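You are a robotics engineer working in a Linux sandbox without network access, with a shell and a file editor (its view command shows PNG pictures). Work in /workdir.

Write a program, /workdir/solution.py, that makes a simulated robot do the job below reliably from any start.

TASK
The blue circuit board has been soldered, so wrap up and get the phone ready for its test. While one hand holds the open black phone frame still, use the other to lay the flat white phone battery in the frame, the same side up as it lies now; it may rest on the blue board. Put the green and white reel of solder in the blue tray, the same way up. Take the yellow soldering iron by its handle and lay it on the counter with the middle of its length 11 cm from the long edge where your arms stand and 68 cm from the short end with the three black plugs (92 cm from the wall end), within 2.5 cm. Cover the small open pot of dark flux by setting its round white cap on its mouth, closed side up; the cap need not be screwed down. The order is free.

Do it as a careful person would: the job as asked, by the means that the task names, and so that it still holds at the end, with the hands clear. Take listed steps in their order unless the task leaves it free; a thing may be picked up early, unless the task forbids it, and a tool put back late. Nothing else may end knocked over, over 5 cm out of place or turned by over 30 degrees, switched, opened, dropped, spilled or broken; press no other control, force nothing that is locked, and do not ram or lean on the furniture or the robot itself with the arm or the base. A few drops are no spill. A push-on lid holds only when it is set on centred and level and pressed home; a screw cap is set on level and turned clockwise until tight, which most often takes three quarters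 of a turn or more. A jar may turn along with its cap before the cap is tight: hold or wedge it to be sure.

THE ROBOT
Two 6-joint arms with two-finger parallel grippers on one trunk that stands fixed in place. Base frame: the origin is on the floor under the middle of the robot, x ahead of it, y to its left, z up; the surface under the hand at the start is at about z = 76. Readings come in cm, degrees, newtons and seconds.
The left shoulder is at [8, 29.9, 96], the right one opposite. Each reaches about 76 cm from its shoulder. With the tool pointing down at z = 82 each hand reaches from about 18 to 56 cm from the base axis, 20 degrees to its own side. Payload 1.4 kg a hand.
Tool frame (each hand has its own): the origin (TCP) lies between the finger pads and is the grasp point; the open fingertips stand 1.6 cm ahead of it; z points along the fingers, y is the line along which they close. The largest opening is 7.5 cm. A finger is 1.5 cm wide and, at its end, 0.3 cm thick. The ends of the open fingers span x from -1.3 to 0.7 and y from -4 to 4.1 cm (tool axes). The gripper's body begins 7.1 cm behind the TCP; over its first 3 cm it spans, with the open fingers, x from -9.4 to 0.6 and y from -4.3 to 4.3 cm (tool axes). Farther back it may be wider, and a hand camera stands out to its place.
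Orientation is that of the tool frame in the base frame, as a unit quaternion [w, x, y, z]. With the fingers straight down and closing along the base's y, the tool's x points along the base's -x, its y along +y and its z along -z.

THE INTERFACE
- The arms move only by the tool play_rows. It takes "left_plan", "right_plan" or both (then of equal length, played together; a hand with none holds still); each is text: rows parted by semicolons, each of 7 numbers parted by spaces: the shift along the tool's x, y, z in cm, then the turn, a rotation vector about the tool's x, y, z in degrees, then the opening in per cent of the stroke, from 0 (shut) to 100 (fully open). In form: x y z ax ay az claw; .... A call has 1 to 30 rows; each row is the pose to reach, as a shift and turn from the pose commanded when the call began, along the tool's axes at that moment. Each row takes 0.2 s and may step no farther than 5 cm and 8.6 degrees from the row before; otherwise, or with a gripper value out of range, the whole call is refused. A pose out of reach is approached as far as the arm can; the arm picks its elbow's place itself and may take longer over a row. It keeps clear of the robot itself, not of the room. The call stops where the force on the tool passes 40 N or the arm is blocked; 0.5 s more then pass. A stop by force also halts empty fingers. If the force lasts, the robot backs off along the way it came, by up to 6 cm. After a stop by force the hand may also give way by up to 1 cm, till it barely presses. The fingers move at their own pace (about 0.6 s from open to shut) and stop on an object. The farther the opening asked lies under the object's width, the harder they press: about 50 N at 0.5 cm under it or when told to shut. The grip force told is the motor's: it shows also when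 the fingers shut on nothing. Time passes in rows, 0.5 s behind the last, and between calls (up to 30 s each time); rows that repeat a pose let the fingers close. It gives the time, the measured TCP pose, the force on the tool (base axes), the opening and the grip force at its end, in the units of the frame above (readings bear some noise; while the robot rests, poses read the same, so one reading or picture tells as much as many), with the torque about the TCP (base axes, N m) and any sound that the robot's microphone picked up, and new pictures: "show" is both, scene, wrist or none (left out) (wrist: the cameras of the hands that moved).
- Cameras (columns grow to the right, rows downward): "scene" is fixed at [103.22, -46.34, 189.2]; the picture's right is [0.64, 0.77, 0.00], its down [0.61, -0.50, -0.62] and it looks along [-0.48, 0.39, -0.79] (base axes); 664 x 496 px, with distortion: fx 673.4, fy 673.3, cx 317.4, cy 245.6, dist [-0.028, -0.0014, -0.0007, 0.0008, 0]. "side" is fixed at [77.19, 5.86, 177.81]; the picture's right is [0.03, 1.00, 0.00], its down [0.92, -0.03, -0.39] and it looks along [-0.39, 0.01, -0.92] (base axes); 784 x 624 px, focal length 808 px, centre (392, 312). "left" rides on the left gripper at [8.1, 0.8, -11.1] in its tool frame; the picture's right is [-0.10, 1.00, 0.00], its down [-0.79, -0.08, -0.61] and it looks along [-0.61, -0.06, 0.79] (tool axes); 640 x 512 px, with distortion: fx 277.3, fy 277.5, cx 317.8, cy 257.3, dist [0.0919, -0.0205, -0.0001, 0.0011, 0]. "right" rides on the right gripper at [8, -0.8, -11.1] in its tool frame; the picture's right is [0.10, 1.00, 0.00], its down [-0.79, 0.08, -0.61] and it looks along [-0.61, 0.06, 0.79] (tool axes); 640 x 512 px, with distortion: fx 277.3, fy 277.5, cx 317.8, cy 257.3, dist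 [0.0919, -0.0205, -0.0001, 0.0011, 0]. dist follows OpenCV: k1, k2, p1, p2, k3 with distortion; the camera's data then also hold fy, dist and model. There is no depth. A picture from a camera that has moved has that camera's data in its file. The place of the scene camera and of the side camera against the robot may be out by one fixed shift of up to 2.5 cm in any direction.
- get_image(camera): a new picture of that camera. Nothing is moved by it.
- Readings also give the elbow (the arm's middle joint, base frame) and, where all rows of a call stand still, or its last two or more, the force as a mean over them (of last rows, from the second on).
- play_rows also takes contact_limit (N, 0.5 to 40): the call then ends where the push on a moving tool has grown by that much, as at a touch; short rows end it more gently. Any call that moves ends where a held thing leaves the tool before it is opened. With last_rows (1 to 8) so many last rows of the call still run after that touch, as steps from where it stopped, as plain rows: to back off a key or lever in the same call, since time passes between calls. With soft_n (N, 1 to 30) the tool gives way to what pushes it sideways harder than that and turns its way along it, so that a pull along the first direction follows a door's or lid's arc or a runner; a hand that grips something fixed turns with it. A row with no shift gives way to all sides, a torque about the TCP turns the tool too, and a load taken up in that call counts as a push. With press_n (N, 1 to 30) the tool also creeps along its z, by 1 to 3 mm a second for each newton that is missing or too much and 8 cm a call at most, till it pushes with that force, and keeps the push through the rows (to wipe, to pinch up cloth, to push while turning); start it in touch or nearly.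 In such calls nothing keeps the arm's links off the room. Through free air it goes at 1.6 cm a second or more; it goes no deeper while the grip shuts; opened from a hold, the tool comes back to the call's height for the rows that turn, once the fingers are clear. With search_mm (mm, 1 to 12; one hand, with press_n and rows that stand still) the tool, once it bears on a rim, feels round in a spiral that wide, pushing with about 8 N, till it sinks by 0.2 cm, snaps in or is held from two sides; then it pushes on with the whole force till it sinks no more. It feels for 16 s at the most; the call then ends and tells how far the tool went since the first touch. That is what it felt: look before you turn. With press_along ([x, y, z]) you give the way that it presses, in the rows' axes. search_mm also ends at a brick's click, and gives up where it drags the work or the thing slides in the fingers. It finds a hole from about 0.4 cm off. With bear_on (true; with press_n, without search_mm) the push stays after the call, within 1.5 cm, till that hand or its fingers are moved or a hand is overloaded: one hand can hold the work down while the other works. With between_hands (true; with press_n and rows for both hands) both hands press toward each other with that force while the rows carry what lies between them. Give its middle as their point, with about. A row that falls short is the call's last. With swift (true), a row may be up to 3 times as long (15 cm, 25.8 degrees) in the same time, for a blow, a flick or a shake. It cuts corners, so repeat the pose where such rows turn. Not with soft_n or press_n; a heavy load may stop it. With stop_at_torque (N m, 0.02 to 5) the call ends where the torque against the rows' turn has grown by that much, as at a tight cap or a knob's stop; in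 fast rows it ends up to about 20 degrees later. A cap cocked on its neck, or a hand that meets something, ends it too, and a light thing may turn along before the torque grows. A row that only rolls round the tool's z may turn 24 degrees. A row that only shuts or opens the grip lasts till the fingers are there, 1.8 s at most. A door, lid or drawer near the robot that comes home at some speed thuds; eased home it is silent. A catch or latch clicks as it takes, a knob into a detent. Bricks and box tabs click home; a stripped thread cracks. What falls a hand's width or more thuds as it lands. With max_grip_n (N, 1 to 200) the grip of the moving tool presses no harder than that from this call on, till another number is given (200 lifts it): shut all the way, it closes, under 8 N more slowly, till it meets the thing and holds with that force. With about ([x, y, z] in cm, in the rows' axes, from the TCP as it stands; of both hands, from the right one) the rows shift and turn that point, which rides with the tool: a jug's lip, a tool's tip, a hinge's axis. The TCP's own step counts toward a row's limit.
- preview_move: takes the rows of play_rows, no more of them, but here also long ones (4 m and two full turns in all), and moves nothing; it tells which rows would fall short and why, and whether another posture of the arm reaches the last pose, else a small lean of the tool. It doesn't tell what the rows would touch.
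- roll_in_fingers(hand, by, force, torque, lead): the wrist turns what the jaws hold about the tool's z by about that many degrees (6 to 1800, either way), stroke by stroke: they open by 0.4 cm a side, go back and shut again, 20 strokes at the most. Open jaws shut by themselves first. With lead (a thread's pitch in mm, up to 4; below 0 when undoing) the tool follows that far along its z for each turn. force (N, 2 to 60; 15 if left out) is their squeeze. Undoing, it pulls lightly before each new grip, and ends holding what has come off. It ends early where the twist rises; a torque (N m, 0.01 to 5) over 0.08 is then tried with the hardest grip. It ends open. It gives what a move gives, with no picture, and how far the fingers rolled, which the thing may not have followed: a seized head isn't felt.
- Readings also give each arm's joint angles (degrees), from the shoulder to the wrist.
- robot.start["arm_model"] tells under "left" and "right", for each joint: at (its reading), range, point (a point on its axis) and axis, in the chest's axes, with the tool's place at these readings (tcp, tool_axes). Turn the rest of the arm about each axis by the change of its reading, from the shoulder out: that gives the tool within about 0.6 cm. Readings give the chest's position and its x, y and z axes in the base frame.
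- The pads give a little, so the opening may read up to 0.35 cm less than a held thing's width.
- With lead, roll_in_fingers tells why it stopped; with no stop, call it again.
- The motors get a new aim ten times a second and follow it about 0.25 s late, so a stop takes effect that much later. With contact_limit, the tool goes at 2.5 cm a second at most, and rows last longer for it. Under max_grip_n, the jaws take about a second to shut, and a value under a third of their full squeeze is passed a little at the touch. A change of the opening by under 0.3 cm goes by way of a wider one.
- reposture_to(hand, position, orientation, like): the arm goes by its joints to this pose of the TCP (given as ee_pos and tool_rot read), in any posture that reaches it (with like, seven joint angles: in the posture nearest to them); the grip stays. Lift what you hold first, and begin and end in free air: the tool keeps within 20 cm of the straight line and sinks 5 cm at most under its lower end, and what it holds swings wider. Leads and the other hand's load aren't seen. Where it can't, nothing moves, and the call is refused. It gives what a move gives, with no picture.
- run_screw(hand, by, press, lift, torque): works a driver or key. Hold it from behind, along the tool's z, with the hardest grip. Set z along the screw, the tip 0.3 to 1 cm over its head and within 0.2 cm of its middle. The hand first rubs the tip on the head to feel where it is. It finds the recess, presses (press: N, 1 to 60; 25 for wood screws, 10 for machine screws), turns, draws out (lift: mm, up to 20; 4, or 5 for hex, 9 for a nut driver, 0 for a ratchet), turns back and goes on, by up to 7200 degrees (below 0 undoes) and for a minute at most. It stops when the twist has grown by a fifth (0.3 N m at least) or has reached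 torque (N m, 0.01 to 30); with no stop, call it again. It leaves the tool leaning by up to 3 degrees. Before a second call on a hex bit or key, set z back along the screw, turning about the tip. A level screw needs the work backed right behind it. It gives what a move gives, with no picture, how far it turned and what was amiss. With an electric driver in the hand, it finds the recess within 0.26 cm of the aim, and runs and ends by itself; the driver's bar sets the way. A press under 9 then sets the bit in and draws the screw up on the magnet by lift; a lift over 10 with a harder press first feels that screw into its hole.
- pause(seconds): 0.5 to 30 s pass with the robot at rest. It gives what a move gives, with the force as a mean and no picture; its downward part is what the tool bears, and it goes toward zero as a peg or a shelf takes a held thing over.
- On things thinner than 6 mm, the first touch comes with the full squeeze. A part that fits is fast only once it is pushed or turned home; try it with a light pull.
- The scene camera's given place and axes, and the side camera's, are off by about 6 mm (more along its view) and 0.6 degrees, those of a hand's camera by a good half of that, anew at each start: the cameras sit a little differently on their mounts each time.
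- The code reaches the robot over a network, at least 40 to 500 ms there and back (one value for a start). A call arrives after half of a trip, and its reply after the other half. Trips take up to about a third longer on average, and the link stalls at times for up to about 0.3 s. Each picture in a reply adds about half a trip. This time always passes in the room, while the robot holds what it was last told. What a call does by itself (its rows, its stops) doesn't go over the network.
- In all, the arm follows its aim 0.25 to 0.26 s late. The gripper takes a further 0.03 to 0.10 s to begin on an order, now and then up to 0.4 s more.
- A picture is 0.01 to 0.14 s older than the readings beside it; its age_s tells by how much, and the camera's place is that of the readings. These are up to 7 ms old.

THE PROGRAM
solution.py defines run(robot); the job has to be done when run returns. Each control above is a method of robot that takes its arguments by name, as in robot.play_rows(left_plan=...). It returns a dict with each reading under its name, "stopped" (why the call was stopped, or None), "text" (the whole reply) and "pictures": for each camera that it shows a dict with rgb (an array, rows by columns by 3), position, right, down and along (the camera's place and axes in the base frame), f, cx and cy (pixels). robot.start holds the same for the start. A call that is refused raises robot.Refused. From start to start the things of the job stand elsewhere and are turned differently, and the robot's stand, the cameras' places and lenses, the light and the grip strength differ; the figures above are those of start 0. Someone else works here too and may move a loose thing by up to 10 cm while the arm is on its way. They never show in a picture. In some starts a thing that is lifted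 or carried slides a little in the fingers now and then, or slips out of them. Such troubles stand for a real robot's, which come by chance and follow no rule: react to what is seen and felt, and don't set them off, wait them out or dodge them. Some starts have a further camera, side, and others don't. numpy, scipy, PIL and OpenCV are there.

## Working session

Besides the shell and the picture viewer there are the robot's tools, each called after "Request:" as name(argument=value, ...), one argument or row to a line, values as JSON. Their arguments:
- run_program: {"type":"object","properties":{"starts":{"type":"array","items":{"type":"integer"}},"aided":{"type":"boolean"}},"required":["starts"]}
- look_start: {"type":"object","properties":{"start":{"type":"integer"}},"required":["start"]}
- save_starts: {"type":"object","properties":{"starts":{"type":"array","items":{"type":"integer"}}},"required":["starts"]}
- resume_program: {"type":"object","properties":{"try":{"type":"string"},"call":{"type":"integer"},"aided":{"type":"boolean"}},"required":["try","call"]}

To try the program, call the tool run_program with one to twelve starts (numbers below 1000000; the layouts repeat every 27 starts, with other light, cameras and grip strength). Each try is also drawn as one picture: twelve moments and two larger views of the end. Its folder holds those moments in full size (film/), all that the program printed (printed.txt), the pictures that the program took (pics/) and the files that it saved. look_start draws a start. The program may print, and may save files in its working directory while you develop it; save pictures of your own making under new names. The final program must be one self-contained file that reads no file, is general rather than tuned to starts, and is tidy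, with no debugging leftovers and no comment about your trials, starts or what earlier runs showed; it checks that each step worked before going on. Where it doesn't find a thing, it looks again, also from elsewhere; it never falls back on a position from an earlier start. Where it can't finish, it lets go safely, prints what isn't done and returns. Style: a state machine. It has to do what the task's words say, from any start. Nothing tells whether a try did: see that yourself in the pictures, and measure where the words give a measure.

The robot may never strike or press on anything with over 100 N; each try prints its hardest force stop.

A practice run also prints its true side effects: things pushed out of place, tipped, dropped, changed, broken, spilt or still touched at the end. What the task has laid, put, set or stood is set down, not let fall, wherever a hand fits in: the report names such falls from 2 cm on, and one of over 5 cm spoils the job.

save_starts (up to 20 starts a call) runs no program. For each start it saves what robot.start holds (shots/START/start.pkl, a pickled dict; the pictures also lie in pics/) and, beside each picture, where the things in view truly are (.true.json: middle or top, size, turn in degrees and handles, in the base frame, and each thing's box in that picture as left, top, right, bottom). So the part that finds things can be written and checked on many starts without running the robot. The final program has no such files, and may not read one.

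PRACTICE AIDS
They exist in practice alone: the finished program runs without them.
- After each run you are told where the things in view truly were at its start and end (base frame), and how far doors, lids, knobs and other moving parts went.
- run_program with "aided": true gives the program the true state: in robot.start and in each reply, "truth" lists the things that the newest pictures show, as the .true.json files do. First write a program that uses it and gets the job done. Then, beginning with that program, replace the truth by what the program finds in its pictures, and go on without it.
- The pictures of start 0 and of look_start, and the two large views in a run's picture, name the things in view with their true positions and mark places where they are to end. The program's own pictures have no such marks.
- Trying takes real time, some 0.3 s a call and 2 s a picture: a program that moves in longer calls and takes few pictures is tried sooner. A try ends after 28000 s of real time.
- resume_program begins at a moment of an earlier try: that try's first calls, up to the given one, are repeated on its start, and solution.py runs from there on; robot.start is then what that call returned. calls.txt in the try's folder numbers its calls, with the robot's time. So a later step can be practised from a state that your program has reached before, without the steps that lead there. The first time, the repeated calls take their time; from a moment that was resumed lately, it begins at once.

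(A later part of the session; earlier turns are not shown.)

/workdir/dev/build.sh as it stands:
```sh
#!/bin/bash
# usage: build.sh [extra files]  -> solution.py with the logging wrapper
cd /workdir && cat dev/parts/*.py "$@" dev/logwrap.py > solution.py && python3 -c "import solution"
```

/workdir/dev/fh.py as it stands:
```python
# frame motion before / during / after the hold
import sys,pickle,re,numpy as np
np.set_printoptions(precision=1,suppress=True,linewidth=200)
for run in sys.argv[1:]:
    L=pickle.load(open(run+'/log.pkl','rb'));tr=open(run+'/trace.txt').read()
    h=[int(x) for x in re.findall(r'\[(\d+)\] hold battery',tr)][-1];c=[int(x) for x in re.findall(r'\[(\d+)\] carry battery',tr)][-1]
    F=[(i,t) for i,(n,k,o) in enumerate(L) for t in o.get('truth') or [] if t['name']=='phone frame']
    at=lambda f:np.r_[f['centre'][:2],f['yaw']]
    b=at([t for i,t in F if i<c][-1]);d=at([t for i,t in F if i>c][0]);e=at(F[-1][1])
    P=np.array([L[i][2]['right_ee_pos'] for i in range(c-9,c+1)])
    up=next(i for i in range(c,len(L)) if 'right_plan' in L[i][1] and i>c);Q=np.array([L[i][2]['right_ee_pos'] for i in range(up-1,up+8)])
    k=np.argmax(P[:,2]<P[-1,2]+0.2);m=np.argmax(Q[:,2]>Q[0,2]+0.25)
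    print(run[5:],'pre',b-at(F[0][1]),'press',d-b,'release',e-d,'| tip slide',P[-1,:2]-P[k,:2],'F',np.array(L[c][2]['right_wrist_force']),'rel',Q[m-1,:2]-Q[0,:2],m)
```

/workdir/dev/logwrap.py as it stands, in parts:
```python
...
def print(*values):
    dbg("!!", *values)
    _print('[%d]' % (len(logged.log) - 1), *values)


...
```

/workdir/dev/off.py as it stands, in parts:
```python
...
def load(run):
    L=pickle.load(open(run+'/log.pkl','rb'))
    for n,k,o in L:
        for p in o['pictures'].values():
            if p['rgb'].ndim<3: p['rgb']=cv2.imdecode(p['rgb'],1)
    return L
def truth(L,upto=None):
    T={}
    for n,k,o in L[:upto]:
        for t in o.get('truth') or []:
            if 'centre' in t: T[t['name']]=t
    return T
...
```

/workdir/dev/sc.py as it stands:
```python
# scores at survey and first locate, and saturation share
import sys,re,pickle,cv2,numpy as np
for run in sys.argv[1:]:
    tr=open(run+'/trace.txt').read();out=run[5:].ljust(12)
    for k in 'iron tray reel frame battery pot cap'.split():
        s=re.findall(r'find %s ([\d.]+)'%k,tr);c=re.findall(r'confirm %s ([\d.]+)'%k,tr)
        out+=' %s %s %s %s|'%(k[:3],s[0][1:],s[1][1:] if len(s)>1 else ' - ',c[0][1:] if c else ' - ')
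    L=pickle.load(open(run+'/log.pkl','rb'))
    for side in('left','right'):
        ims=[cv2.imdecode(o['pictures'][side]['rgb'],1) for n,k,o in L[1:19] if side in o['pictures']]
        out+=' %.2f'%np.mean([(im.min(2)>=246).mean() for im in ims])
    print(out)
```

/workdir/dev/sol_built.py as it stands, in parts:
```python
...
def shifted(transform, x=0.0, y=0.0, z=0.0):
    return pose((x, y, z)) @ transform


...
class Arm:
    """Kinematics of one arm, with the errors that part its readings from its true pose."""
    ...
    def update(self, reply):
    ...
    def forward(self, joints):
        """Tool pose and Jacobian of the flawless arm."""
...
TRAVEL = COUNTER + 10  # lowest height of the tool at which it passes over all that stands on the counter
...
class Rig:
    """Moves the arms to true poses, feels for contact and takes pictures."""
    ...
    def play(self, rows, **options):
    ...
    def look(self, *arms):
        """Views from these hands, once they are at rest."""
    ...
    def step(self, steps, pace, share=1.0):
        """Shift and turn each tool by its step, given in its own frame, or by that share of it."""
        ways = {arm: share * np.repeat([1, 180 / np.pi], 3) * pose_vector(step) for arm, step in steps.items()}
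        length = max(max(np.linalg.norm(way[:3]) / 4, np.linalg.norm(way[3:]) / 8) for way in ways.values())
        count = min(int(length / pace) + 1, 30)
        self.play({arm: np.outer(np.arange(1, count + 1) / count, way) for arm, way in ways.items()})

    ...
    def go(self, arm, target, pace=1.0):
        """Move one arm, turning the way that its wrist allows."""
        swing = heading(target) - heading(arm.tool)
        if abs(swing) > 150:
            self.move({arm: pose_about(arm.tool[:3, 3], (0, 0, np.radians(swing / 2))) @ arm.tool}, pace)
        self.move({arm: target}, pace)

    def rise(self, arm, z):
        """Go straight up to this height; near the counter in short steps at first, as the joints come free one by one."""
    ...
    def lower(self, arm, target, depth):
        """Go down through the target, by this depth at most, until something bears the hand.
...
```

Request:
run_program(
  starts=[38,34,112,116,130,157,111,39,120,103,106,135],
  aided=true,
)

```text
start 38: the program ran to its end; ended at 468 s after 304 calls; force stops 0; side effects: none; picture: runs/023_start38/film.png
truly, at the start (base frame, cm): phone frame middle [54.5, 13.5, 76.3], turned -92.0 degrees; white phone battery middle [52.1, 28.0, 76.3], turned -166.0 degrees; solder reel middle [59.9, -42.1, 77.5], turned 33.0 degrees; blue parts tray top [50.5, -17.0, 76.3], turned -90.0 degrees; yellow soldering iron middle [63.3, 5.1, 77.1], turned 121.0 degrees; repair counter top [59.0, 18.0, 76.0], turned -90.0 degrees; white flux pot cap middle [49.8, 39.0, 76.5], turned -90.0 degrees; small flux pot middle [61.6, 28.2, 78.3], turned 33.0 degrees; blue parts tray middle [50.5, -17.0, 76.8], turned -90.0 degrees; blue circuit board middle [55.1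, 14.9, 76.4], turned -94.0 degrees; yellow cord middle [51.9, 34.0, 76.7]; tiny port board middle [59.3, 16.3, 76.1], turned -90.0 degrees; metal shield plate middle [60.2, -12.5, 76.5], turned -128.0 degrees; glass screen guard middle [61.7, -12.0, 76.1], turned -151.0 degrees; black speaker module middle [63.5, 21.8, 76.2], turned -77.0 degrees; black back cover middle [62.4, -12.1, 76.3], turned -128.0 degrees
truly, at the end (base frame, cm): phone frame middle [54.7, 14.1, 76.3], turned -88.0 degrees; white phone battery middle [54.4, 14.7, 76.7], turned 92.0 degrees; solder reel middle [52.1, -17.3, 77.9], turned 54.0 degrees; blue parts tray top [50.5, -17.1, 76.3], turned -90.0 degrees; yellow soldering iron middle [56.7, -3.0, 77.1], turned -177.0 degrees; repair counter top [59.0, 18.0, 76.0], turned -90.0 degrees; white flux pot cap middle [61.4, 27.8, 80.7], turned -92.0 degrees; small flux pot middle [61.4, 27.8, 78.3], turned 33.0 degrees; yellow cord middle [52.6, 34.7, 76.7]; blue parts tray middle [50.5, -17.1, 76.8], turned -90.0 degrees; green precision screwdriver middle [58.0, 38.2, 76.6], turned -25.0 degrees; burnt flux crumb middle [58.2, 28.2, 76.1], turned -90.0 degrees; cream cord middle [56.6, 47.5, 77.4]; black usb plug middle [50.9, 54.2, 76.3], turned 116.0 degrees; long black lead middle [60.5, 42.5, 76.8]; blue circuit board middle [55.3, 15.6, 76.4], turned -91.0 degrees
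truly, parts that move: warmer key slides from 0 (shut) to 2 (open) mm: -0 at the start, -0 to -0 on the way, -0 at the end
[74] approach: the reel is no longer where it was
[110] carry: a move was stopped: stopped in row 8 (right hand): the held thing left the tool; the commanded pose is now the measured one

start 34: the program ran to its end; ended at 395 s after 242 calls; force stops 0; side effects: none; picture: runs/023_start34/film.png
truly, at the start (base frame, cm): phone frame middle [49.5, 18.4, 76.3], turned -92.0 degrees; white phone battery middle [47.4, 27.9, 76.6], turned 169.0 degrees; solder reel middle [49.1, -25.1, 77.5], turned 83.0 degrees; blue parts tray top [45.5, -12.0, 76.3], turned -90.0 degrees; yellow soldering iron middle [58.3, 10.1, 77.1], turned 121.0 degrees; repair counter top [54.0, 23.0, 76.0], turned -90.0 degrees; white flux pot cap middle [44.8, 44.0, 76.5], turned -90.0 degrees; small flux pot middle [55.1, 37.0, 78.3], turned 73.0 degrees; blue circuit board middle [50.1, 19.9, 76.4], turned -94.0 degrees; blue parts tray middle [45.5, -12.0, 76.8], turned -90.0 degrees; yellow cord middle [46.9, 39.0, 76.7]; tiny port board middle [54.3, 21.3, 76.1], turned -90.0 degrees; black speaker module middle [58.5, 26.8, 76.2], turned -77.0 degrees; metal shield plate middle [55.2, -7.5, 76.5], turned -128.0 degrees; green precision screwdriver middle [53.0, 43.2, 76.6], turned -25.0 degrees; green charging board middle [60.2, 28.7, 76.1], turned -58.0 degrees
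truly, at the end (base frame, cm): phone frame middle [49.5, 20.0, 76.3], turned -88.0 degrees; white phone battery middle [49.9, 19.7, 76.7], turned 93.0 degrees; solder reel middle [47.1, -11.9, 77.9], turned 83.0 degrees; blue parts tray top [45.5, -12.0, 76.3], turned -90.0 degrees; yellow soldering iron middle [51.8, 1.0, 77.1], turned -171.0 degrees; repair counter top [54.0, 23.0, 76.0], turned -90.0 degrees; white flux pot cap middle [55.1, 36.6, 80.7], turned -70.0 degrees; small flux pot middle [55.1, 36.6, 78.3], turned 73.0 degrees; yellow cord middle [47.6, 39.8, 76.7]; burnt flux crumb middle [53.2, 33.2, 76.1], turned -90.0 degrees; green precision screwdriver middle [53.0, 43.2, 76.6], turned -25.0 degrees; blue circuit board middle [50.6, 21.3, 76.4], turned -89.0 degrees; tiny port board middle [54.8, 21.4, 76.1], turned -92.0 degrees; black speaker module middle [58.5, 26.8, 76.2], turned -77.0 degrees; long black lead middle [55.5, 47.5, 76.8]; cream cord middle [51.6, 52.5, 77.4]
truly, parts that move: warmer key slides from 0 (shut) to 2 (open) mm: -0 at the start, -0 to -0 on the way, -0 at the end

start 112: the program ran to its end; ended at 389 s after 249 calls; force stops 0; side effects: none; picture: runs/023_start112/film.png
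truly, at the start (base frame, cm): phone frame middle [54.5, 18.5, 76.3], turned -92.0 degrees; white phone battery middle [50.1, 31.8, 76.3], turned -9.0 degrees; solder reel middle [52.3, -34.1, 77.5], turned -119.0 degrees; blue parts tray top [50.5, -12.0, 76.3], turned -90.0 degrees; yellow soldering iron middle [63.3, 10.1, 77.1], turned 121.0 degrees; repair counter top [59.0, 23.0, 76.0], turned -90.0 degrees; white flux pot cap middle [49.8, 44.0, 76.5], turned -90.0 degrees; small flux pot middle [60.5, 33.5, 78.3], turned -1.0 degrees; blue parts tray middle [50.5, -12.0, 76.8], turned -90.0 degrees; warmer key middle [68.7, -30.2, 81.6], slid to -0.0 (shut 0.0, open 0.2); steel pry rod middle [65.8, -20.5, 76.3], turned -108.0 degrees; metal shield plate middle [60.2, -7.5, 76.5], turned -128.0 degrees; blue bench cloth middle [55.8, -56.2, 76.1], its own corners [[47.4, -48.4, 76.1], [48.1, -64.1, 76.2], [63.8, -63.8, 76.1], [63.1, -48.1, 76.2]], 100% lying open; glass screen guard middle [61.7, -7.0, 76.1], turned -151.0 degrees; screen warmer middle [71.2, -39.5, 79.3], turned -90.0 degrees; black back cover middle [62.4, -7.1, 76.3], turned -128.0 degrees
truly, at the end (base frame, cm): phone frame middle [54.5, 19.1, 76.3], turned -88.0 degrees; white phone battery middle [54.5, 19.7, 76.7], turned -90.0 degrees; solder reel middle [49.8, -11.0, 77.9], turned -118.0 degrees; blue parts tray top [50.5, -12.0, 76.3], turned -90.0 degrees; yellow soldering iron middle [56.2, 1.1, 77.1], turned -174.0 degrees; repair counter top [59.0, 23.0, 76.0], turned -90.0 degrees; white flux pot cap middle [60.5, 33.2, 80.7], turned -83.0 degrees; small flux pot middle [60.5, 33.2, 78.3], turned 0.0 degrees; yellow cord middle [52.4, 39.7, 76.7]; burnt flux crumb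 middle [58.2, 33.2, 76.1], turned -90.0 degrees; blue circuit board middle [55.3, 20.6, 76.4], turned -91.0 degrees; green precision screwdriver middle [58.0, 43.2, 76.6], turned -25.0 degrees; tiny port board middle [59.5, 21.4, 76.1], turned -91.0 degrees; blue parts tray middle [50.5, -12.0, 76.8], turned -90.0 degrees; cream cord middle [56.6, 52.5, 77.4]; long black lead middle [60.5, 47.5, 76.8]
truly, parts that move: warmer key slides from 0 (shut) to 2 (open) mm: -0 at the start, -0 to -0 on the way, -0 at the end; top steel drawer slides from 0 (shut) to 465 (open) mm: 0 at the start, 0 to 0 on the way, 0 at the end

start 116: the program ran to its end; ended at 382 s after 256 calls; force stops 0; side effects: none; picture: runs/023_start116/film.png
truly, at the start (base frame, cm): phone frame middle [54.5, 18.5, 76.3], turned -92.0 degrees; white phone battery middle [49.9, 31.1, 76.5], turned 7.0 degrees; solder reel middle [56.8, -39.0, 77.5], turned 167.0 degrees; blue parts tray top [50.5, -12.0, 76.3], turned -90.0 degrees; yellow soldering iron middle [63.3, 10.1, 77.1], turned 121.0 degrees; repair counter top [59.0, 23.0, 76.0], turned -90.0 degrees; white flux pot cap middle [49.8, 44.0, 76.5], turned -90.0 degrees; small flux pot middle [61.0, 35.2, 78.3], turned 84.0 degrees; blue parts tray middle [50.5, -12.0, 76.8], turned -90.0 degrees; blue circuit board middle [55.1, 19.9, 76.4], turned -94.0 degrees; yellow cord middle [51.9, 39.0, 76.7]; tiny port board middle [59.3, 21.3, 76.1], turned -90.0 degrees; metal shield plate middle [60.2, -7.5, 76.5], turned -128.0 degrees; glass screen guard middle [61.7, -7.0, 76.1], turned -151.0 degrees; black back cover middle [62.4, -7.1, 76.3], turned -128.0 degrees; black speaker module middle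 [63.5, 26.8, 76.2], turned -77.0 degrees
truly, at the end (base frame, cm): phone frame middle [54.6, 19.0, 76.3], turned -89.0 degrees; white phone battery middle [55.0, 19.7, 76.7], turned -90.0 degrees; solder reel middle [50.6, -10.4, 77.9], turned -169.0 degrees; blue parts tray top [50.5, -12.0, 76.3], turned -90.0 degrees; yellow soldering iron middle [56.0, 0.7, 77.1], turned -168.0 degrees; repair counter top [59.0, 23.0, 76.0], turned -90.0 degrees; white flux pot cap middle [61.0, 35.0, 80.7], turned -79.0 degrees; small flux pot middle [61.0, 35.0, 78.3], turned 85.0 degrees; yellow cord middle [52.4, 39.8, 76.7]; burnt flux crumb middle [58.2, 33.2, 76.1], turned -90.0 degrees; blue circuit board middle [55.7, 20.4, 76.4], turned -90.0 degrees; green precision screwdriver middle [58.0, 43.2, 76.6], turned -25.0 degrees; tiny port board middle [59.6, 21.4, 76.1], turned -91.0 degrees; blue parts tray middle [50.5, -12.0, 76.8], turned -90.0 degrees; cream cord middle [56.6, 52.5, 77.4]; long black lead middle [60.5, 47.5, 76.8]
truly, parts that move: warmer key slides from 0 (shut) to 2 (open) mm: -0 at the start, -0 to -0 on the way, -0 at the end; top steel drawer slides from 0 (shut) to 465 (open) mm: 0 at the start, 0 to 0 on the way, 0 at the end

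start 130: the program ran to its end; ended at 413 s after 262 calls; force stops 0; side effects: none; picture: runs/023_start130/film.png
truly, at the start (base frame, cm): phone frame middle [44.5, 13.5, 76.3], turned -92.0 degrees; white phone battery middle [44.0, 28.0, 76.3], turned -90.0 degrees; solder reel middle [40.6, -31.4, 77.5], turned 165.0 degrees; blue parts tray top [40.5, -17.0, 76.3], turned -90.0 degrees; yellow soldering iron middle [53.3, 5.1, 77.1], turned 121.0 degrees; repair counter top [49.0, 18.0, 76.0], turned -90.0 degrees; white flux pot cap middle [39.8, 39.0, 76.5], turned -90.0 degrees; small flux pot middle [54.0, 30.6, 78.3], turned 89.0 degrees; yellow cord middle [41.9, 34.0, 76.7]; blue circuit board middle [45.1, 14.9, 76.4], turned -94.0 degrees; blue parts tray middle [40.5, -17.0, 76.8], turned -90.0 degrees; tiny port board middle [49.3, 16.3, 76.1], turned -90.0 degrees; green precision screwdriver middle [48.0, 38.2, 76.6], turned -25.0 degrees; black speaker module middle [53.5, 21.8, 76.2], turned -77.0 degrees; green charging board middle [55.2, 23.7, 76.1], turned -58.0 degrees; metal shield plate middle [50.2, -12.5, 76.5], turned -128.0 degrees
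truly, at the end (base frame, cm): phone frame middle [45.0, 14.4, 76.3], turned -89.0 degrees; white phone battery middle [44.2, 15.0, 76.8], turned -91.0 degrees; solder reel middle [41.3, -15.7, 77.9], turned 156.0 degrees; blue parts tray top [40.5, -17.0, 76.3], turned -90.0 degrees; yellow soldering iron middle [46.6, -3.6, 77.1], turned -171.0 degrees; repair counter top [49.0, 18.0, 76.0], turned -90.0 degrees; white flux pot cap middle [53.9, 30.5, 80.7], turned -89.0 degrees; small flux pot middle [53.9, 30.5, 78.3], turned 89.0 degrees; yellow cord middle [42.6, 34.8, 76.7]; green precision screwdriver middle [48.0, 38.2, 76.6], turned -25.0 degrees; burnt flux crumb middle [48.2, 28.2, 76.1], turned -90.0 degrees; cream cord middle [46.6, 47.5, 77.4]; long black lead middle [50.5, 42.5, 76.8]; grey adapter middle [51.8, 46.6, 78.8], turned -106.0 degrees; thin black wire middle [52.8, 38.2, 76.2]; warmer key middle [58.7, -35.2, 81.6], slid to -0.0 (shut 0.0, open 0.2)
truly, parts that move: warmer key slides from 0 (shut) to 2 (open) mm: -0 at the start, -0 to -0 on the way, -0 at the end

start 157: the program ran to its end; ended at 492 s after 241 calls; force stops 0; side effects: none; picture: runs/023_start157/film.png
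truly, at the start (base frame, cm): phone frame middle [44.5, 13.5, 76.3], turned -92.0 degrees; white phone battery middle [44.0, 28.0, 76.3], turned -90.0 degrees; solder reel middle [40.6, -31.4, 77.5], turned 165.0 degrees; blue parts tray top [40.5, -17.0, 76.3], turned -90.0 degrees; yellow soldering iron middle [53.3, 5.1, 77.1], turned 121.0 degrees; repair counter top [49.0, 18.0, 76.0], turned -90.0 degrees; white flux pot cap middle [39.8, 39.0, 76.5], turned -90.0 degrees; small flux pot middle [54.0, 30.6, 78.3], turned 89.0 degrees; blue circuit board middle [45.1, 14.9, 76.4], turned -94.0 degrees; blue parts tray middle [40.5, -17.0, 76.8], turned -90.0 degrees; tiny port board middle [49.3, 16.3, 76.1], turned -90.0 degrees; yellow cord middle [41.9, 34.0, 76.7]; metal shield plate middle [50.2, -12.5, 76.5], turned -128.0 degrees; black speaker module middle [53.5, 21.8, 76.2], turned -77.0 degrees; glass screen guard middle [51.7, -12.0, 76.1], turned -151.0 degrees; black back cover middle [52.4, -12.1, 76.3], turned -128.0 degrees
truly, at the end (base frame, cm): phone frame middle [44.9, 14.2, 76.3], turned -90.0 degrees; white phone battery middle [44.4, 15.0, 76.7], turned -90.0 degrees; solder reel middle [41.1, -15.7, 77.9], turned 165.0 degrees; blue parts tray top [40.5, -17.0, 76.3], turned -90.0 degrees; yellow soldering iron middle [46.7, -3.7, 77.1], turned -169.0 degrees; repair counter top [49.0, 18.0, 76.0], turned -90.0 degrees; white flux pot cap middle [54.1, 30.5, 80.7], turned -88.0 degrees; small flux pot middle [54.1, 30.5, 78.3], turned 89.0 degrees; yellow cord middle [42.6, 34.9, 76.7]; green precision screwdriver middle [48.0, 38.2, 76.6], turned -25.0 degrees; burnt flux crumb middle [48.2, 28.2, 76.1], turned -90.0 degrees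; cream cord middle [46.6, 47.5, 77.4]; long black lead middle [50.5, 42.5, 76.8]; grey adapter middle [51.8, 46.6, 78.8], turned -106.0 degrees; thin black wire middle [52.8, 38.2, 76.2]; blue parts tray middle [40.5, -17.0, 76.8], turned -90.0 degrees
truly, parts that move: warmer key slides from 0 (shut) to 2 (open) mm: -0 at the start, -0 to -0 on the way, -0 at the end

start 111: the program ran to its end; ended at 372 s after 243 calls; force stops 0; side effects: none; picture: runs/023_start111/film.png
truly, at the start (base frame, cm): phone frame middle [54.5, 13.5, 76.3], turned -92.0 degrees; white phone battery middle [52.2, 26.9, 76.3], turned -153.0 degrees; solder reel middle [50.0, -31.0, 77.5], turned -39.0 degrees; blue parts tray top [50.5, -17.0, 76.3], turned -90.0 degrees; yellow soldering iron middle [63.3, 5.1, 77.1], turned 121.0 degrees; repair counter top [59.0, 18.0, 76.0], turned -90.0 degrees; white flux pot cap middle [49.8, 39.0, 76.5], turned -90.0 degrees; small flux pot middle [61.3, 30.6, 78.3], turned -13.0 degrees; blue parts tray middle [50.5, -17.0, 76.8], turned -90.0 degrees; blue circuit board middle [55.1, 14.9, 76.4], turned -94.0 degrees; yellow cord middle [51.9, 34.0, 76.7]; tiny port board middle [59.3, 16.3, 76.1], turned -90.0 degrees; metal shield plate middle [60.2, -12.5, 76.5], turned -128.0 degrees; green precision screwdriver middle [58.0, 38.2, 76.6], turned -25.0 degrees; black speaker module middle [63.5, 21.8, 76.2], turned -77.0 degrees; glass screen guard middle [61.7, -12.0, 76.1], turned -151.0 degrees
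truly, at the end (base frame, cm): phone frame middle [54.6, 14.0, 76.3], turned -89.0 degrees; white phone battery middle [54.5, 15.1, 76.7], turned 90.0 degrees; solder reel middle [50.3, -17.9, 77.9], turned -39.0 degrees; blue parts tray top [50.5, -17.0, 76.3], turned -90.0 degrees; yellow soldering iron middle [56.5, -3.5, 77.1], turned -177.0 degrees; repair counter top [59.0, 18.0, 76.0], turned -90.0 degrees; white flux pot cap middle [61.3, 30.6, 80.7], turned -71.0 degrees; small flux pot middle [61.3, 30.6, 78.3], turned -13.0 degrees; yellow cord middle [52.6, 34.7, 76.7]; green precision screwdriver middle [58.0, 38.2, 76.6], turned -25.0 degrees; burnt flux crumb middle [58.2, 28.2, 76.1], turned -90.0 degrees; blue parts tray middle [50.5, -17.0, 76.8], turned -90.0 degrees; cream cord middle [56.6, 47.5, 77.4]; black usb plug middle [50.9, 54.2, 76.3], turned 116.0 degrees; long black lead middle [60.5, 42.5, 76.8]; blue circuit board middle [55.3, 15.5, 76.4], turned -92.0 degrees
truly, parts that move: warmer key slides from 0 (shut) to 2 (open) mm: -0 at the start, -0 to -0 on the way, -0 at the end

start 39: the program ran to its end; ended at 409 s after 256 calls; force stops 0; side effects: none; picture: runs/023_start39/film.png
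truly, at the start (base frame, cm): phone frame middle [54.5, 13.5, 76.3], turned -92.0 degrees; white phone battery middle [51.2, 28.0, 76.3], turned 29.0 degrees; solder reel middle [51.1, -34.5, 77.5], turned -146.0 degrees; blue parts tray top [50.5, -17.0, 76.3], turned -90.0 degrees; yellow soldering iron middle [63.3, 5.1, 77.1], turned 121.0 degrees; repair counter top [59.0, 18.0, 76.0], turned -90.0 degrees; white flux pot cap middle [49.8, 39.0, 76.5], turned -90.0 degrees; small flux pot middle [62.2, 29.6, 78.3], turned 43.0 degrees; yellow cord middle [51.9, 33.9, 76.7]; blue circuit board middle [55.1, 14.9, 76.4], turned -94.0 degrees; blue parts tray middle [50.5, -17.0, 76.8], turned -90.0 degrees; green precision screwdriver middle [58.0, 38.2, 76.6], turned -25.0 degrees; tiny port board middle [59.3, 16.3, 76.1], turned -90.0 degrees; black speaker module middle [63.5, 21.8, 76.2], turned -77.0 degrees; cream cord middle [56.6, 47.5, 77.4]; long black lead middle [60.5, 42.5, 76.8]
truly, at the end (base frame, cm): phone frame middle [55.1, 14.3, 76.3], turned -89.0 degrees; white phone battery middle [54.6, 15.0, 76.7], turned -90.0 degrees; solder reel middle [50.1, -15.7, 77.9], turned -145.0 degrees; blue parts tray top [50.5, -17.0, 76.3], turned -90.0 degrees; yellow soldering iron middle [56.3, -3.6, 77.1], turned -170.0 degrees; repair counter top [59.0, 18.0, 76.0], turned -90.0 degrees; white flux pot cap middle [62.2, 29.3, 80.7], turned -91.0 degrees; small flux pot middle [62.2, 29.3, 78.3], turned 42.0 degrees; yellow cord middle [52.6, 34.8, 76.7]; green precision screwdriver middle [58.0, 38.2, 76.6], turned -25.0 degrees; burnt flux crumb middle [58.2, 28.2, 76.1], turned -90.0 degrees; blue parts tray middle [50.5, -17.0, 76.8],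 turned -90.0 degrees; cream cord middle [56.6, 47.5, 77.4]; long black lead middle [60.5, 42.5, 76.8]; black usb plug middle [50.9, 54.2, 76.3], turned 116.0 degrees; grey adapter middle [61.8, 46.6, 78.8], turned -106.0 degrees
truly, parts that move: warmer key slides from 0 (shut) to 2 (open) mm: -0 at the start, -0 to -0 on the way, -0 at the end

start 120: the program ran to its end; ended at 396 s after 249 calls; force stops 0; side effects: none; picture: runs/023_start120/film.png
truly, at the start (base frame, cm): phone frame middle [54.5, 13.5, 76.3], turned -92.0 degrees; white phone battery middle [51.2, 28.0, 76.3], turned 29.0 degrees; solder reel middle [51.1, -34.5, 77.5], turned -146.0 degrees; blue parts tray top [50.5, -17.0, 76.3], turned -90.0 degrees; yellow soldering iron middle [63.3, 5.1, 77.1], turned 121.0 degrees; repair counter top [59.0, 18.0, 76.0], turned -90.0 degrees; white flux pot cap middle [49.8, 39.0, 76.5], turned -90.0 degrees; small flux pot middle [62.2, 29.6, 78.3], turned 43.0 degrees; yellow cord middle [51.9, 34.0, 76.7]; blue circuit board middle [55.1, 14.9, 76.4], turned -94.0 degrees; blue parts tray middle [50.5, -17.0, 76.8], turned -90.0 degrees; tiny port board middle [59.3, 16.4, 76.1], turned -90.0 degrees; green precision screwdriver middle [58.0, 38.2, 76.6], turned -25.0 degrees; black speaker module middle [63.5, 21.8, 76.2], turned -77.0 degrees; green charging board middle [65.2, 23.7, 76.1], turned -58.0 degrees; cream cord middle [56.6, 47.5, 77.4]
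truly, at the end (base frame, cm): phone frame middle [54.5, 13.8, 76.3], turned -89.0 degrees; white phone battery middle [54.7, 14.8, 76.7], turned -92.0 degrees; solder reel middle [50.3, -15.7, 77.9], turned -145.0 degrees; blue parts tray top [50.5, -17.0, 76.3], turned -90.0 degrees; yellow soldering iron middle [56.2, -3.9, 77.1], turned -171.0 degrees; repair counter top [59.0, 18.0, 76.0], turned -90.0 degrees; white flux pot cap middle [62.2, 29.4, 80.7], turned -98.0 degrees; small flux pot middle [62.2, 29.4, 78.3], turned 43.0 degrees; yellow cord middle [52.5, 34.7, 76.7]; green precision screwdriver middle [58.0, 38.2, 76.6], turned -25.0 degrees; burnt flux crumb middle [58.2, 28.2, 76.1], turned -90.0 degrees; blue parts tray middle [50.5, -17.0, 76.8], turned -90.0 degrees; cream cord middle [56.6, 47.5, 77.4]; long black lead middle [60.5, 42.5, 76.8]; black usb plug middle [50.9, 54.2, 76.3], turned 116.0 degrees; grey adapter middle [61.8, 46.6, 78.8], turned -106.0 degrees
truly, parts that move: warmer key slides from 0 (shut) to 2 (open) mm: -0 at the start, -0 to -0 on the way, -0 at the end

start 103: the program ran to its end; ended at 385 s after 246 calls; force stops 0; side effects: none; picture: runs/023_start103/film.png
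truly, at the start (base frame, cm): phone frame middle [44.5, 13.5, 76.3], turned -92.0 degrees; white phone battery middle [44.0, 28.0, 76.3], turned -90.0 degrees; solder reel middle [40.6, -31.4, 77.5], turned 165.0 degrees; blue parts tray top [40.5, -17.0, 76.3], turned -90.0 degrees; yellow soldering iron middle [53.3, 5.1, 77.1], turned 121.0 degrees; repair counter top [49.0, 18.0, 76.0], turned -90.0 degrees; white flux pot cap middle [39.8, 39.0, 76.5], turned -90.0 degrees; small flux pot middle [54.0, 30.6, 78.3], turned 89.0 degrees; yellow cord middle [41.9, 34.0, 76.7]; blue circuit board middle [45.1, 14.9, 76.4], turned -94.0 degrees; blue parts tray middle [40.5, -17.0, 76.8], turned -90.0 degrees; tiny port board middle [49.3, 16.3, 76.1], turned -90.0 degrees; green precision screwdriver middle [48.0, 38.2, 76.6], turned -25.0 degrees; black speaker module middle [53.5, 21.8, 76.2], turned -77.0 degrees; green charging board middle [55.2, 23.7, 76.1], turned -58.0 degrees; metal shield plate middle [50.2, -12.5, 76.5], turned -128.0 degrees
truly, at the end (base frame, cm): phone frame middle [44.8, 14.2, 76.3], turned -89.0 degrees; white phone battery middle [44.4, 14.9, 76.7], turned -89.0 degrees; solder reel middle [40.9, -15.5, 77.9], turned 166.0 degrees; blue parts tray top [40.5, -17.0, 76.3], turned -90.0 degrees; yellow soldering iron middle [46.5, -3.4, 77.1], turned -171.0 degrees; repair counter top [49.0, 18.0, 76.0], turned -90.0 degrees; white flux pot cap middle [54.1, 30.5, 80.7], turned -93.0 degrees; small flux pot middle [54.1, 30.5, 78.3], turned 89.0 degrees; yellow cord middle [42.6, 34.9, 76.7]; green precision screwdriver middle [48.0, 38.2, 76.6], turned -25.0 degrees; burnt flux crumb middle [48.2, 28.2, 76.1], turned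 -90.0 degrees; cream cord middle [46.6, 47.5, 77.4]; long black lead middle [50.5, 42.5, 76.8]; grey adapter middle [51.8, 46.6, 78.8], turned -106.0 degrees; thin black wire middle [52.8, 38.2, 76.2]; blue parts tray middle [40.5, -17.0, 76.8], turned -90.0 degrees
truly, parts that move: warmer key slides from 0 (shut) to 2 (open) mm: -0 at the start, -0 to -0 on the way, -0 at the end

start 106: the program ran to its end; ended at 494 s after 248 calls; force stops 0; side effects: none; picture: runs/023_start106/film.png
truly, at the start (base frame, cm): phone frame middle [44.5, 13.5, 76.3], turned -92.0 degrees; white phone battery middle [42.8, 28.0, 76.3], turned -117.0 degrees; solder reel middle [50.4, -38.0, 77.5], turned -177.0 degrees; blue parts tray top [40.5, -17.0, 76.3], turned -90.0 degrees; yellow soldering iron middle [53.3, 5.1, 77.1], turned 121.0 degrees; repair counter top [49.0, 18.0, 76.0], turned -90.0 degrees; white flux pot cap middle [39.8, 39.0, 76.5], turned -90.0 degrees; small flux pot middle [54.7, 30.0, 78.3], turned -4.0 degrees; blue circuit board middle [45.1, 14.9, 76.4], turned -94.0 degrees; blue parts tray middle [40.5, -17.0, 76.8], turned -90.0 degrees; yellow cord middle [41.9, 34.0, 76.7]; tiny port board middle [49.3, 16.3, 76.1], turned -90.0 degrees; metal shield plate middle [50.2, -12.5, 76.5], turned -128.0 degrees; black speaker module middle [53.5, 21.8, 76.2], turned -77.0 degrees; glass screen guard middle [51.7, -12.0, 76.1], turned -151.0 degrees; black back cover middle [52.4, -12.1, 76.3], turned -128.0 degrees
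truly, at the end (base frame, cm): phone frame middle [44.9, 14.2, 76.3], turned -90.0 degrees; white phone battery middle [44.5, 15.1, 76.7], turned 89.0 degrees; solder reel middle [40.7, -15.5, 77.9], turned -177.0 degrees; blue parts tray top [40.5, -17.0, 76.3], turned -90.0 degrees; yellow soldering iron middle [46.3, -3.8, 77.1], turned -171.0 degrees; repair counter top [49.0, 18.0, 76.0], turned -90.0 degrees; white flux pot cap middle [54.8, 29.8, 80.7], turned -84.0 degrees; small flux pot middle [54.8, 29.8, 78.3], turned -4.0 degrees; yellow cord middle [42.6, 34.8, 76.7]; green precision screwdriver middle [48.0, 38.2, 76.6], turned -25.0 degrees; burnt flux crumb middle [48.2, 28.2, 76.1], turned -90.0 degrees; cream cord middle [46.6, 47.5, 77.4]; long black lead middle [50.5, 42.5, 76.8]; grey adapter middle [51.8, 46.6, 78.8], turned -106.0 degrees; thin black wire middle [52.8, 38.2, 76.2]; blue parts tray middle [40.5, -17.0, 76.8], turned -90.0 degrees
truly, parts that move: warmer key slides from 0 (shut) to 2 (open) mm: -0 at the start, -0 to -0 on the way, -0 at the end; top steel drawer slides from 0 (shut) to 465 (open) mm: 0 at the start, 0 to 0 on the way, 0 at the end

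start 135: the program ran to its end; ended at 475 s after 251 calls; force stops 0; side effects: none; picture: runs/023_start135/film.png
truly, at the start (base frame, cm): phone frame middle [49.5, 18.5, 76.3], turned -92.0 degrees; white phone battery middle [45.3, 33.0, 76.3], turned 71.0 degrees; solder reel middle [52.3, -28.6, 77.5], turned 61.0 degrees; blue parts tray top [45.5, -12.0, 76.3], turned -90.0 degrees; yellow soldering iron middle [58.3, 10.1, 77.1], turned 121.0 degrees; repair counter top [54.0, 23.0, 76.0], turned -90.0 degrees; white flux pot cap middle [44.8, 44.0, 76.5], turned -90.0 degrees; small flux pot middle [55.6, 32.9, 78.3], turned -78.0 degrees; blue parts tray middle [45.5, -12.0, 76.8], turned -90.0 degrees; blue circuit board middle [50.1, 19.9, 76.4], turned -94.0 degrees; tiny port board middle [54.3, 21.3, 76.1], turned -90.0 degrees; yellow cord middle [46.9, 39.0, 76.7]; metal shield plate middle [55.2, -7.5, 76.5], turned -128.0 degrees; glass screen guard middle [56.7, -7.0, 76.1], turned -151.0 degrees; black back cover middle [57.4, -7.1, 76.3], turned -128.0 degrees; black speaker module middle [58.5, 26.8, 76.2], turned -77.0 degrees
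truly, at the end (base frame, cm): phone frame middle [49.9, 19.2, 76.3], turned -90.0 degrees; white phone battery middle [49.4, 19.9, 76.7], turned -92.0 degrees; solder reel middle [47.1, -12.5, 77.9], turned 61.0 degrees; blue parts tray top [45.5, -12.0, 76.3], turned -90.0 degrees; yellow soldering iron middle [51.3, 1.7, 77.1], turned -173.0 degrees; repair counter top [54.0, 23.0, 76.0], turned -90.0 degrees; white flux pot cap middle [55.6, 32.9, 80.7], turned -70.0 degrees; small flux pot middle [55.6, 32.9, 78.3], turned -78.0 degrees; yellow cord middle [47.6, 39.8, 76.7]; burnt flux crumb middle [53.2, 33.2, 76.1], turned -90.0 degrees; green precision screwdriver middle [53.0, 43.2, 76.6], turned -25.0 degrees; blue circuit board middle [50.5, 20.7, 76.4], turned -93.0 degrees; tiny port board middle [54.7, 21.4, 76.1], turned -90.0 degrees; black speaker module middle [58.5, 26.8, 76.2], turned -77.0 degrees; cream cord middle [51.6, 52.5, 77.4]; long black lead middle [55.5, 47.5, 76.8]
truly, parts that move: warmer key slides from 0 (shut) to 2 (open) mm: -0 at the start, -0 to -0 on the way, -0 at the end
```

```bash
cd /workdir && cp -r dev/parts dev/bak/b16 && python3 dev/fh.py runs/023* && grep -h -A1 "regrip" runs/023*/trace.txt | head; python3 dev/sc.py runs/023_start{38,112,130,103}
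```

```text
023_start103 pre [0.2 0.4 1. ] press [0.4 0.4 0. ] release [-0.3 -0.1  2. ] | tip slide [0.5 0.4] F [-7.  -4.9  8.7] rel [0. 0.] 1
023_start106 pre [0.2 0.2 1. ] press [0.3 0.4 0. ] release [-0.1  0.1  1. ] | tip slide [0.5 0.6] F [-4.9 -4.6  8.6] rel [0. 0.] 1
023_start111 pre [0.1 0.  1. ] press [0.2 0.4 0. ] release [-0.2  0.1  2. ] | tip slide [0.3 0.4] F [-5.  -2.7  6.7] rel [0. 0.] 1
023_start112 pre [0.2 0.2 1. ] press [0.2 0.4 0. ] release [-0.4  0.   3. ] | tip slide [0.2 0.2] F [-8.2 -7.   6.4] rel [0. 0.] 1
023_start116 pre [0.2 0.1 1. ] press [0.3 0.5 0. ] release [-0.4 -0.1  2. ] | tip slide [0.4 0.5] F [-7.8 -8.   8.1] rel [0. 0.] 1
023_start120 pre [0.1 0.1 1. ] press [0.2 0.3 0. ] release [-0.3 -0.1  2. ] | tip slide [0.2 0.2] F [-9.2 -5.1  7.5] rel [0. 0.] 1
023_start130 pre [0.2 0.1 1. ] press [0.5 0.7 1. ] release [-0.2  0.1  1. ] | tip slide [0.6 0.6] F [-4.8 -3.1  6.6] rel [0. 0.] 1
023_start135 pre [0.2 0.1 1. ] press [0.4 0.7 1. ] release [-0.2 -0.1  0. ] | tip slide [0.7 0.6] F [-7.2 -7.   7.2] rel [0. 0.] 1
023_start157 pre [0.2 0.3 1. ] press [0.5 0.6 0. ] release [-0.3 -0.2  1. ] | tip slide [0.8 0.8] F [-0.6 -1.3  7. ] rel [0. 0.] 1
023_start34 pre [0.3 0.9 0. ] press [0.3 0.6 0. ] release [-0.6  0.1  4. ] | tip slide [0.6 0.7] F [-2.  -3.4  5.7] rel [0. 0.] 1
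023_start38 pre [0.2 0.1 1. ] press [0.3 0.5 1. ] release [-0.3  0.   2. ] | tip slide [0.5 0.5] F [-0.4 -0.3  5.4] rel [0. 0.] 1
023_start39 pre [0.2 0.2 1. ] press [0.6 0.6 1. ] release [-0.2  0.   1. ] | tip slide [0.6 0.6] F [-4.5 -2.2  6.1] rel [0. 0.] 1
[224]    regrip
[227]       rise [-0.23 -0.04 -0.06]
023_start38  iro .68 .85 .90| tra .85 .82  - | ree .71 .78 .01| fra .35 .38 .34| bat .24 .31 .24| pot .75 .65 .60| cap .60 .55 .26| 0.20 0.00
023_start112 iro .92 .93 .88| tra .77 .77  - | ree .64 .61 .73| fra .33 .31 .17| bat .57 .36 .22| pot .74 .79 .76| cap .77 .50 .31| 0.00 0.00
023_start130 iro .92 .94 .89| tra .90 .89  - | ree .73 .83 .73| fra .36 .36 .18| bat .62 .31 .13| pot .80 .72 .42| cap .82 .74 .65| 0.00 0.00
023_start103 iro .92 .94 .89| tra .91 .92  - | ree .74 .78 .69| fra .35 .34 .31| bat .55 .35 .09| pot .71 .83 .40| cap .89 .75 .56| 0.00 0.00
```

```bash
cd /workdir && cat > dev/fh2.py <<'E'
# frame pose and both hands, call by call, from the hold to the release
import sys,pickle,re,numpy as np
np.set_printoptions(precision=2,suppress=True,linewidth=200)
run=sys.argv[1];L=pickle.load(open(run+'/log.pkl','rb'));tr=open(run+'/trace.txt').read()
h=[int(x) for x in re.findall(r'\[(\d+)\] hold battery',tr)][-1];e=[int(x) for x in re.findall(r'\[(\d+)\] locate battery',tr) if int(x)>h][0]
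for i in range(h,e):
    o=L[i][2];f=[t for t in o.get('truth') or [] if t['name']=='phone frame'];s='right' if 'right_plan' in L[i][1] else 'left'
    if s=='right' or f and i%4==0: print(i,s[0],np.array(o['right_ee_pos']),np.round(o['right_wrist_force']),f and (f[0]['centre'][:2],f[0]['yaw']),L[i][1][s+'_plan'].split(';')[-1][:22])
E
python3 dev/fh2.py runs/023_start34
```

```text
136 l [ 35.85 -34.42  96.67] [ 2. -1. -0.] ([49.6, 19.1], -93.0)  -1.612 1.753 0.503 39
137 r [47.65 10.1  88.85] [-8. -6. -1.] ([49.6, 19.1], -93.0)  -10.758 44.805 9.339 
138 r [47.69 10.2  88.94] [-5. -4.  0.] ([49.6, 19.1], -93.0) 0.000 0.000 0.000 0.00
139 r [47.87 11.67 81.98] [-5. -4.  2.] ([49.6, 19.1], -93.0)  2.821 -2.177 6.012 -0
140 r [48.14 11.99 81.32] [-3. -3.  1.] ([49.6, 19.1], -93.0) 0.357 -0.406 0.862 -0.
141 r [48.27 12.21 80.66] [1. 1. 2.] ([49.6, 19.1], -93.0) 0.508 -0.532 0.684 0.0
142 r [48.07 12.05 79.99] [4. 2. 1.] ([49.6, 19.1], -93.0) 0.567 -0.578 0.323 0.3
143 r [48.02 11.98 79.7 ] [ 1. -0.  2.] ([49.6, 19.1], -93.0) 0.158 -0.201 0.172 0.1
144 r [47.93 11.89 79.25] [-3. -2.  2.] ([49.6, 19.1], -93.0) 0.132 -0.171 0.209 0.0
145 r [47.92 11.8  78.82] [-8. -7.  2.] ([49.6, 19.1], -93.0) 0.085 -0.135 0.262 -0.
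146 r [48.   11.91 78.83] [-4. -4.  2.] ([49.7, 19.1], -93.0) 0.054 -0.123 0.290 -0.
147 r [48.1  12.01 78.82] [-5. -4.  2.] ([49.8, 19.3], -92.0) 0.097 -0.167 0.234 -0.
148 r [48.52 12.5  78.68] [-2. -3.  6.] ([50.1, 19.9], -92.0)  1.319 -1.264 1.012 1.
152 l [48.53 12.52 78.69] [-4. -2.  6.] ([50.1, 19.9], -92.0) 0.505 -0.041 0.800 0.2
156 l [48.54 12.53 78.69] [-3. -3.  5.] ([50.1, 19.9], -92.0) 0.168 0.075 0.248 -0.1
160 l [48.55 12.54 78.68] [-4. -2.  5.] ([50.2, 19.9], -92.0) 0.232 -0.174 0.203 0.2
164 l [48.46 12.59 78.71] [-3. -3.  5.] ([49.5, 20.1], -88.0) -0.361 0.089 -0.476 -0
167 r [48.45 12.47 79.26] [ 2.  3. -3.] ([49.5, 20.0], -88.0)  -2.989 2.982 -2.497 -
168 r [48.46 12.47 80.02] [ 8.  5. -3.] ([49.5, 20.0], -88.0) -0.277 0.319 -0.429 0.
169 r [48.33 12.22 86.13] [ 1.  1. -3.] ([49.5, 20.0], -88.0)  -2.993 3.432 -4.631 0
```

```bash
cd /workdir && cat > dev/fh3.py <<'E'
import sys,pickle,re,numpy as np
np.set_printoptions(precision=2,suppress=True,linewidth=200)
for run in sys.argv[1:]:
    L=pickle.load(open(run+'/log.pkl','rb'));tr=open(run+'/trace.txt').read()
    h=[int(x) for x in re.findall(r'\[(\d+)\] set_down battery',tr)][-1];e=[int(m[0]) for m in re.findall(r'\[(\d+)\]\s+height (\S+)',tr) if int(m[0])>h][0]
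    print(run,re.findall(r'plan (\S+ heading \S+ \S+ lean \S+).*(width \S+)',tr)[2])
    for i in range(e-3,e+5):
        o=L[i][2];T={t['name']:t for t in o.get('truth') or []};g=lambda n:(T[n]['centre'],T[n]['yaw']) if n in T else ''
        print(i,np.array(o['left_ee_pos']),np.round(o['left_wrist_force']),o['left_finger_gap'],g('phone frame'),g('white phone battery'))
E
python3 dev/fh3.py runs/023_start{34,112,116,135}
```

```text
runs/023_start34 ('3.70 heading -10.74 -91.38 lean 32.27', 'width 4.50')
157 [49.89 19.57 78.07] [-1. -1.  1.] 4.4 ([50.1, 19.9, 76.3], -92.0) ([49.9, 19.8, 76.9], 89.0)
158 [49.91 19.58 78.02] [ 0. -0.  2.] 4.4 ([50.1, 19.9, 76.3], -92.0) ([49.9, 19.8, 76.8], 89.0)
159 [49.93 19.59 78.  ] [-2. -0.  2.] 4.4 ([50.2, 19.9, 76.3], -92.0) ([49.9, 19.8, 76.8], 89.0)
160 [49.95 19.57 77.98] [6. 1. 4.] 4.4 ([50.2, 19.9, 76.3], -92.0) ([49.9, 19.8, 76.8], 89.0)
161 [50.14 19.53 77.95] [-2. -0.  4.] 5.61 ([49.8, 20.0, 76.3], -89.0) ([50.2, 19.7, 76.7], 91.0)
162 [50.1  19.56 77.98] [-3. -1.  2.] 5.61 ([49.8, 20.0, 76.3], -89.0) ([50.2, 19.7, 76.7], 91.0)
163 [49.99 19.5  78.03] [-0.  0. -0.] 5.61 ([49.7, 20.0, 76.3], -89.0) ([50.1, 19.7, 76.7], 92.0)
164 [49.79 19.57 78.24] [-1.  0. -1.] 5.61 ([49.5, 20.1, 76.3], -88.0) ([50.0, 19.8, 76.7], 93.0)
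runs/023_start112 ('0.53 heading -8.74 -91.27 lean 28.00', 'width 4.50')
161 [54.59 20.21 78.52] [-6.  0. -0.] 4.39 ([54.9, 19.1, 76.3], -91.0) ([54.5, 19.8, 76.9], -92.0)
162 [54.66 20.21 78.35] [-6.  1.  1.] 4.39 ([54.9, 19.1, 76.3], -91.0) ([54.6, 19.8, 76.8], -92.0)
163 [54.69 20.2  78.29] [-6.  0.  2.] 4.39 ([54.9, 19.1, 76.3], -91.0) ([54.6, 19.8, 76.7], -92.0)
164 [54.79 20.12 78.25] [-12.   0.   2.] 4.39 ([54.9, 19.1, 76.3], -91.0) ([54.7, 19.7, 76.7], -92.0)
165 [54.98 20.23 78.32] [-1.  1. -0.] 5.63 ([54.6, 19.2, 76.3], -88.0) ([54.6, 19.7, 76.7], -90.0)
166 [54.98 20.12 78.18] [-9. -0.  0.] 5.63 ([54.6, 19.2, 76.3], -88.0) ([54.6, 19.7, 76.7], -90.0)
167 [54.84 20.27 78.46] [-4. -0.  0.] 5.63 ([54.6, 19.2, 76.3], -88.0) ([54.6, 19.8, 76.7], -90.0)
168 [54.71 20.32 78.58] [-3.  0. -2.] 5.63 ([54.6, 19.2, 76.3], -88.0) ([54.6, 19.8, 76.7], -90.0)
runs/023_start116 ('0.63 heading 7.65 -90.79 lean 22.49', 'width 4.50')
168 [55.1  20.27 78.24] [-7.  1.  6.] 4.4 ([55.0, 19.1, 76.3], -91.0) ([54.9, 19.8, 76.7], -92.0)
169 [55.1  20.26 78.23] [-6.  0.  6.] 4.4 ([55.0, 19.1, 76.3], -91.0) ([54.9, 19.8, 76.7], -92.0)
170 [55.12 20.31 78.22] [-1.  0.  7.] 4.4 ([55.0, 19.1, 76.3], -91.0) ([54.9, 19.8, 76.7], -92.0)
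171 [55.14 20.3  78.21] [-5. -0.  7.] 4.4 ([55.0, 19.1, 76.3], -91.0) ([55.0, 19.8, 76.7], -92.0)
172 [55.46 20.19 78.17] [ 1. -0.  6.] 5.64 ([54.9, 19.1, 76.3], -89.0) ([55.3, 19.8, 76.7], -90.0)
173 [55.46 20.17 78.19] [4. 1. 6.] 5.64 ([54.9, 19.1, 76.3], -89.0) ([55.3, 19.8, 76.7], -90.0)
174 [55.45 20.17 78.24] [2. 1. 4.] 5.6 ([54.9, 19.1, 76.3], -89.0) ([55.3, 19.8, 76.7], -90.0)
175 [55.35 20.15 78.28] [2. 0. 2.] 5.6 ([54.9, 19.1, 76.3], -89.0) ([55.3, 19.8, 76.7], -90.0)
runs/023_start135 ('2.26 heading 71.04 -91.27 lean 32.00', 'width 4.50')
162 [49.52 19.92 78.37] [-1. -0.  1.] 4.43 ([50.1, 19.3, 76.3], -90.0) ([49.4, 20.0, 77.0], -91.0)
163 [49.54 19.94 78.32] [-3. -0.  3.] 4.43 ([50.1, 19.3, 76.3], -90.0) ([49.4, 20.0, 76.9], -91.0)
164 [49.55 19.95 78.28] [-3. -1.  3.] 4.43 ([50.1, 19.3, 76.3], -90.0) ([49.4, 20.0, 76.9], -91.0)
165 [49.56 19.98 78.25] [-4. -1.  5.] 4.43 ([50.1, 19.3, 76.3], -90.0) ([49.4, 20.0, 76.9], -91.0)
166 [49.59 19.91 78.39] [-2. -1.  1.] 5.61 ([50.0, 19.3, 76.3], -90.0) ([49.5, 20.0, 76.7], -91.0)
167 [49.72 19.87 78.32] [6. 0. 1.] 5.64 ([50.0, 19.4, 76.3], -90.0) ([49.5, 20.0, 76.7], -91.0)
168 [49.71 19.92 78.33] [ 5. -1.  0.] 5.62 ([50.0, 19.4, 76.3], -90.0) ([49.5, 20.0, 76.7], -91.0)
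169 [49.32 19.92 78.35] [ 1. -0. -1.] 5.62 ([50.0, 19.4, 76.3], -90.0) ([49.5, 20.0, 76.7], -91.0)
```

```bash
cd /workdir && cat > dev/x_hold.py <<'E'


def _exp(robot):
    import re, ast
    src = "/workdir/runs/SRC"
    L = _pickle.load(open(src + "/log.pkl", "rb"))
    rig = Rig.__new__(Rig)
    rig.robot = robot
    rig.arms = rig.left, rig.right = [Arm(side, L[0][2]) for side in ("left", "right")]
    for a, e in zip(rig.arms, re.findall(r'errors (\[.*?\]) (\[.*?\])', open(src + "/trace.txt").read())[-1]):
        a.errors = np.array(ast.literal_eval(e))
        a.update(robot.start)
    arm = rig.right
    arm.opening = rig.left.opening = 0.0
    hover = arm.tool
    at = lambda: np.r_[logged.truth["phone frame"]["centre"][:2], logged.truth["phone frame"]["yaw"]]
    rig.look(arm)
    f0 = at()

    def swing(cm, elbow, wrist):
        tool, jacobian = arm.forward(arm.joints)
        share = np.array([0, 1, elbow * jacobian[2, 2] / jacobian[2, 1], *(wrist * jacobian[2, 3:] / jacobian[2, 1])])
        rig.step({arm: np.linalg.inv(tool) @ arm.forward(arm.joints + share * cm / jacobian[2, 1])[0]}, 0.25)

    print(arm.forward(arm.joints)[1][:3].round(0))
    for rep in range(2):
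        for cm, elbow, wrist in ((2, 0, 0), (1.7, 0.5, 0), (1.7, 1.0, 0), (1.7, 0.5, 3), (1.7, 1.0, 3)):
            f = at()
            press = shifted(hover, *(f - f0)[:2], -3.2)
            rig.go(arm, shifted(press, z=5.5), 0.3)
            rig.go(arm, shifted(press, z=3.5), 0.3)
            h = rig.lower(arm, press, 0.8)
            e, o = at(), arm.tool[:3, 3]
            swing(-cm, elbow, wrist)
            rig.play({arm: np.zeros((3, 6))})
            g, F, p = at(), arm.force, arm.tool[:3, 3]
            swing(cm, elbow, wrist)
            swing(2.7, 0, 0)
            q = arm.tool[:3, 3]
            rig.rise(arm, TRAVEL - 2)
            print(cm, elbow, wrist, "h %.2f" % h, "F", F.round(0), "touch", e - f, "press", g - e, "tip", p - o, "release", at() - g, "tip", q - p)


run = _exp
E
sed 's/SRC/023_start34/' dev/x_hold.py > dev/x_tmp.py && dev/build.sh dev/x_tmp.py
```

```text
(no output)
```

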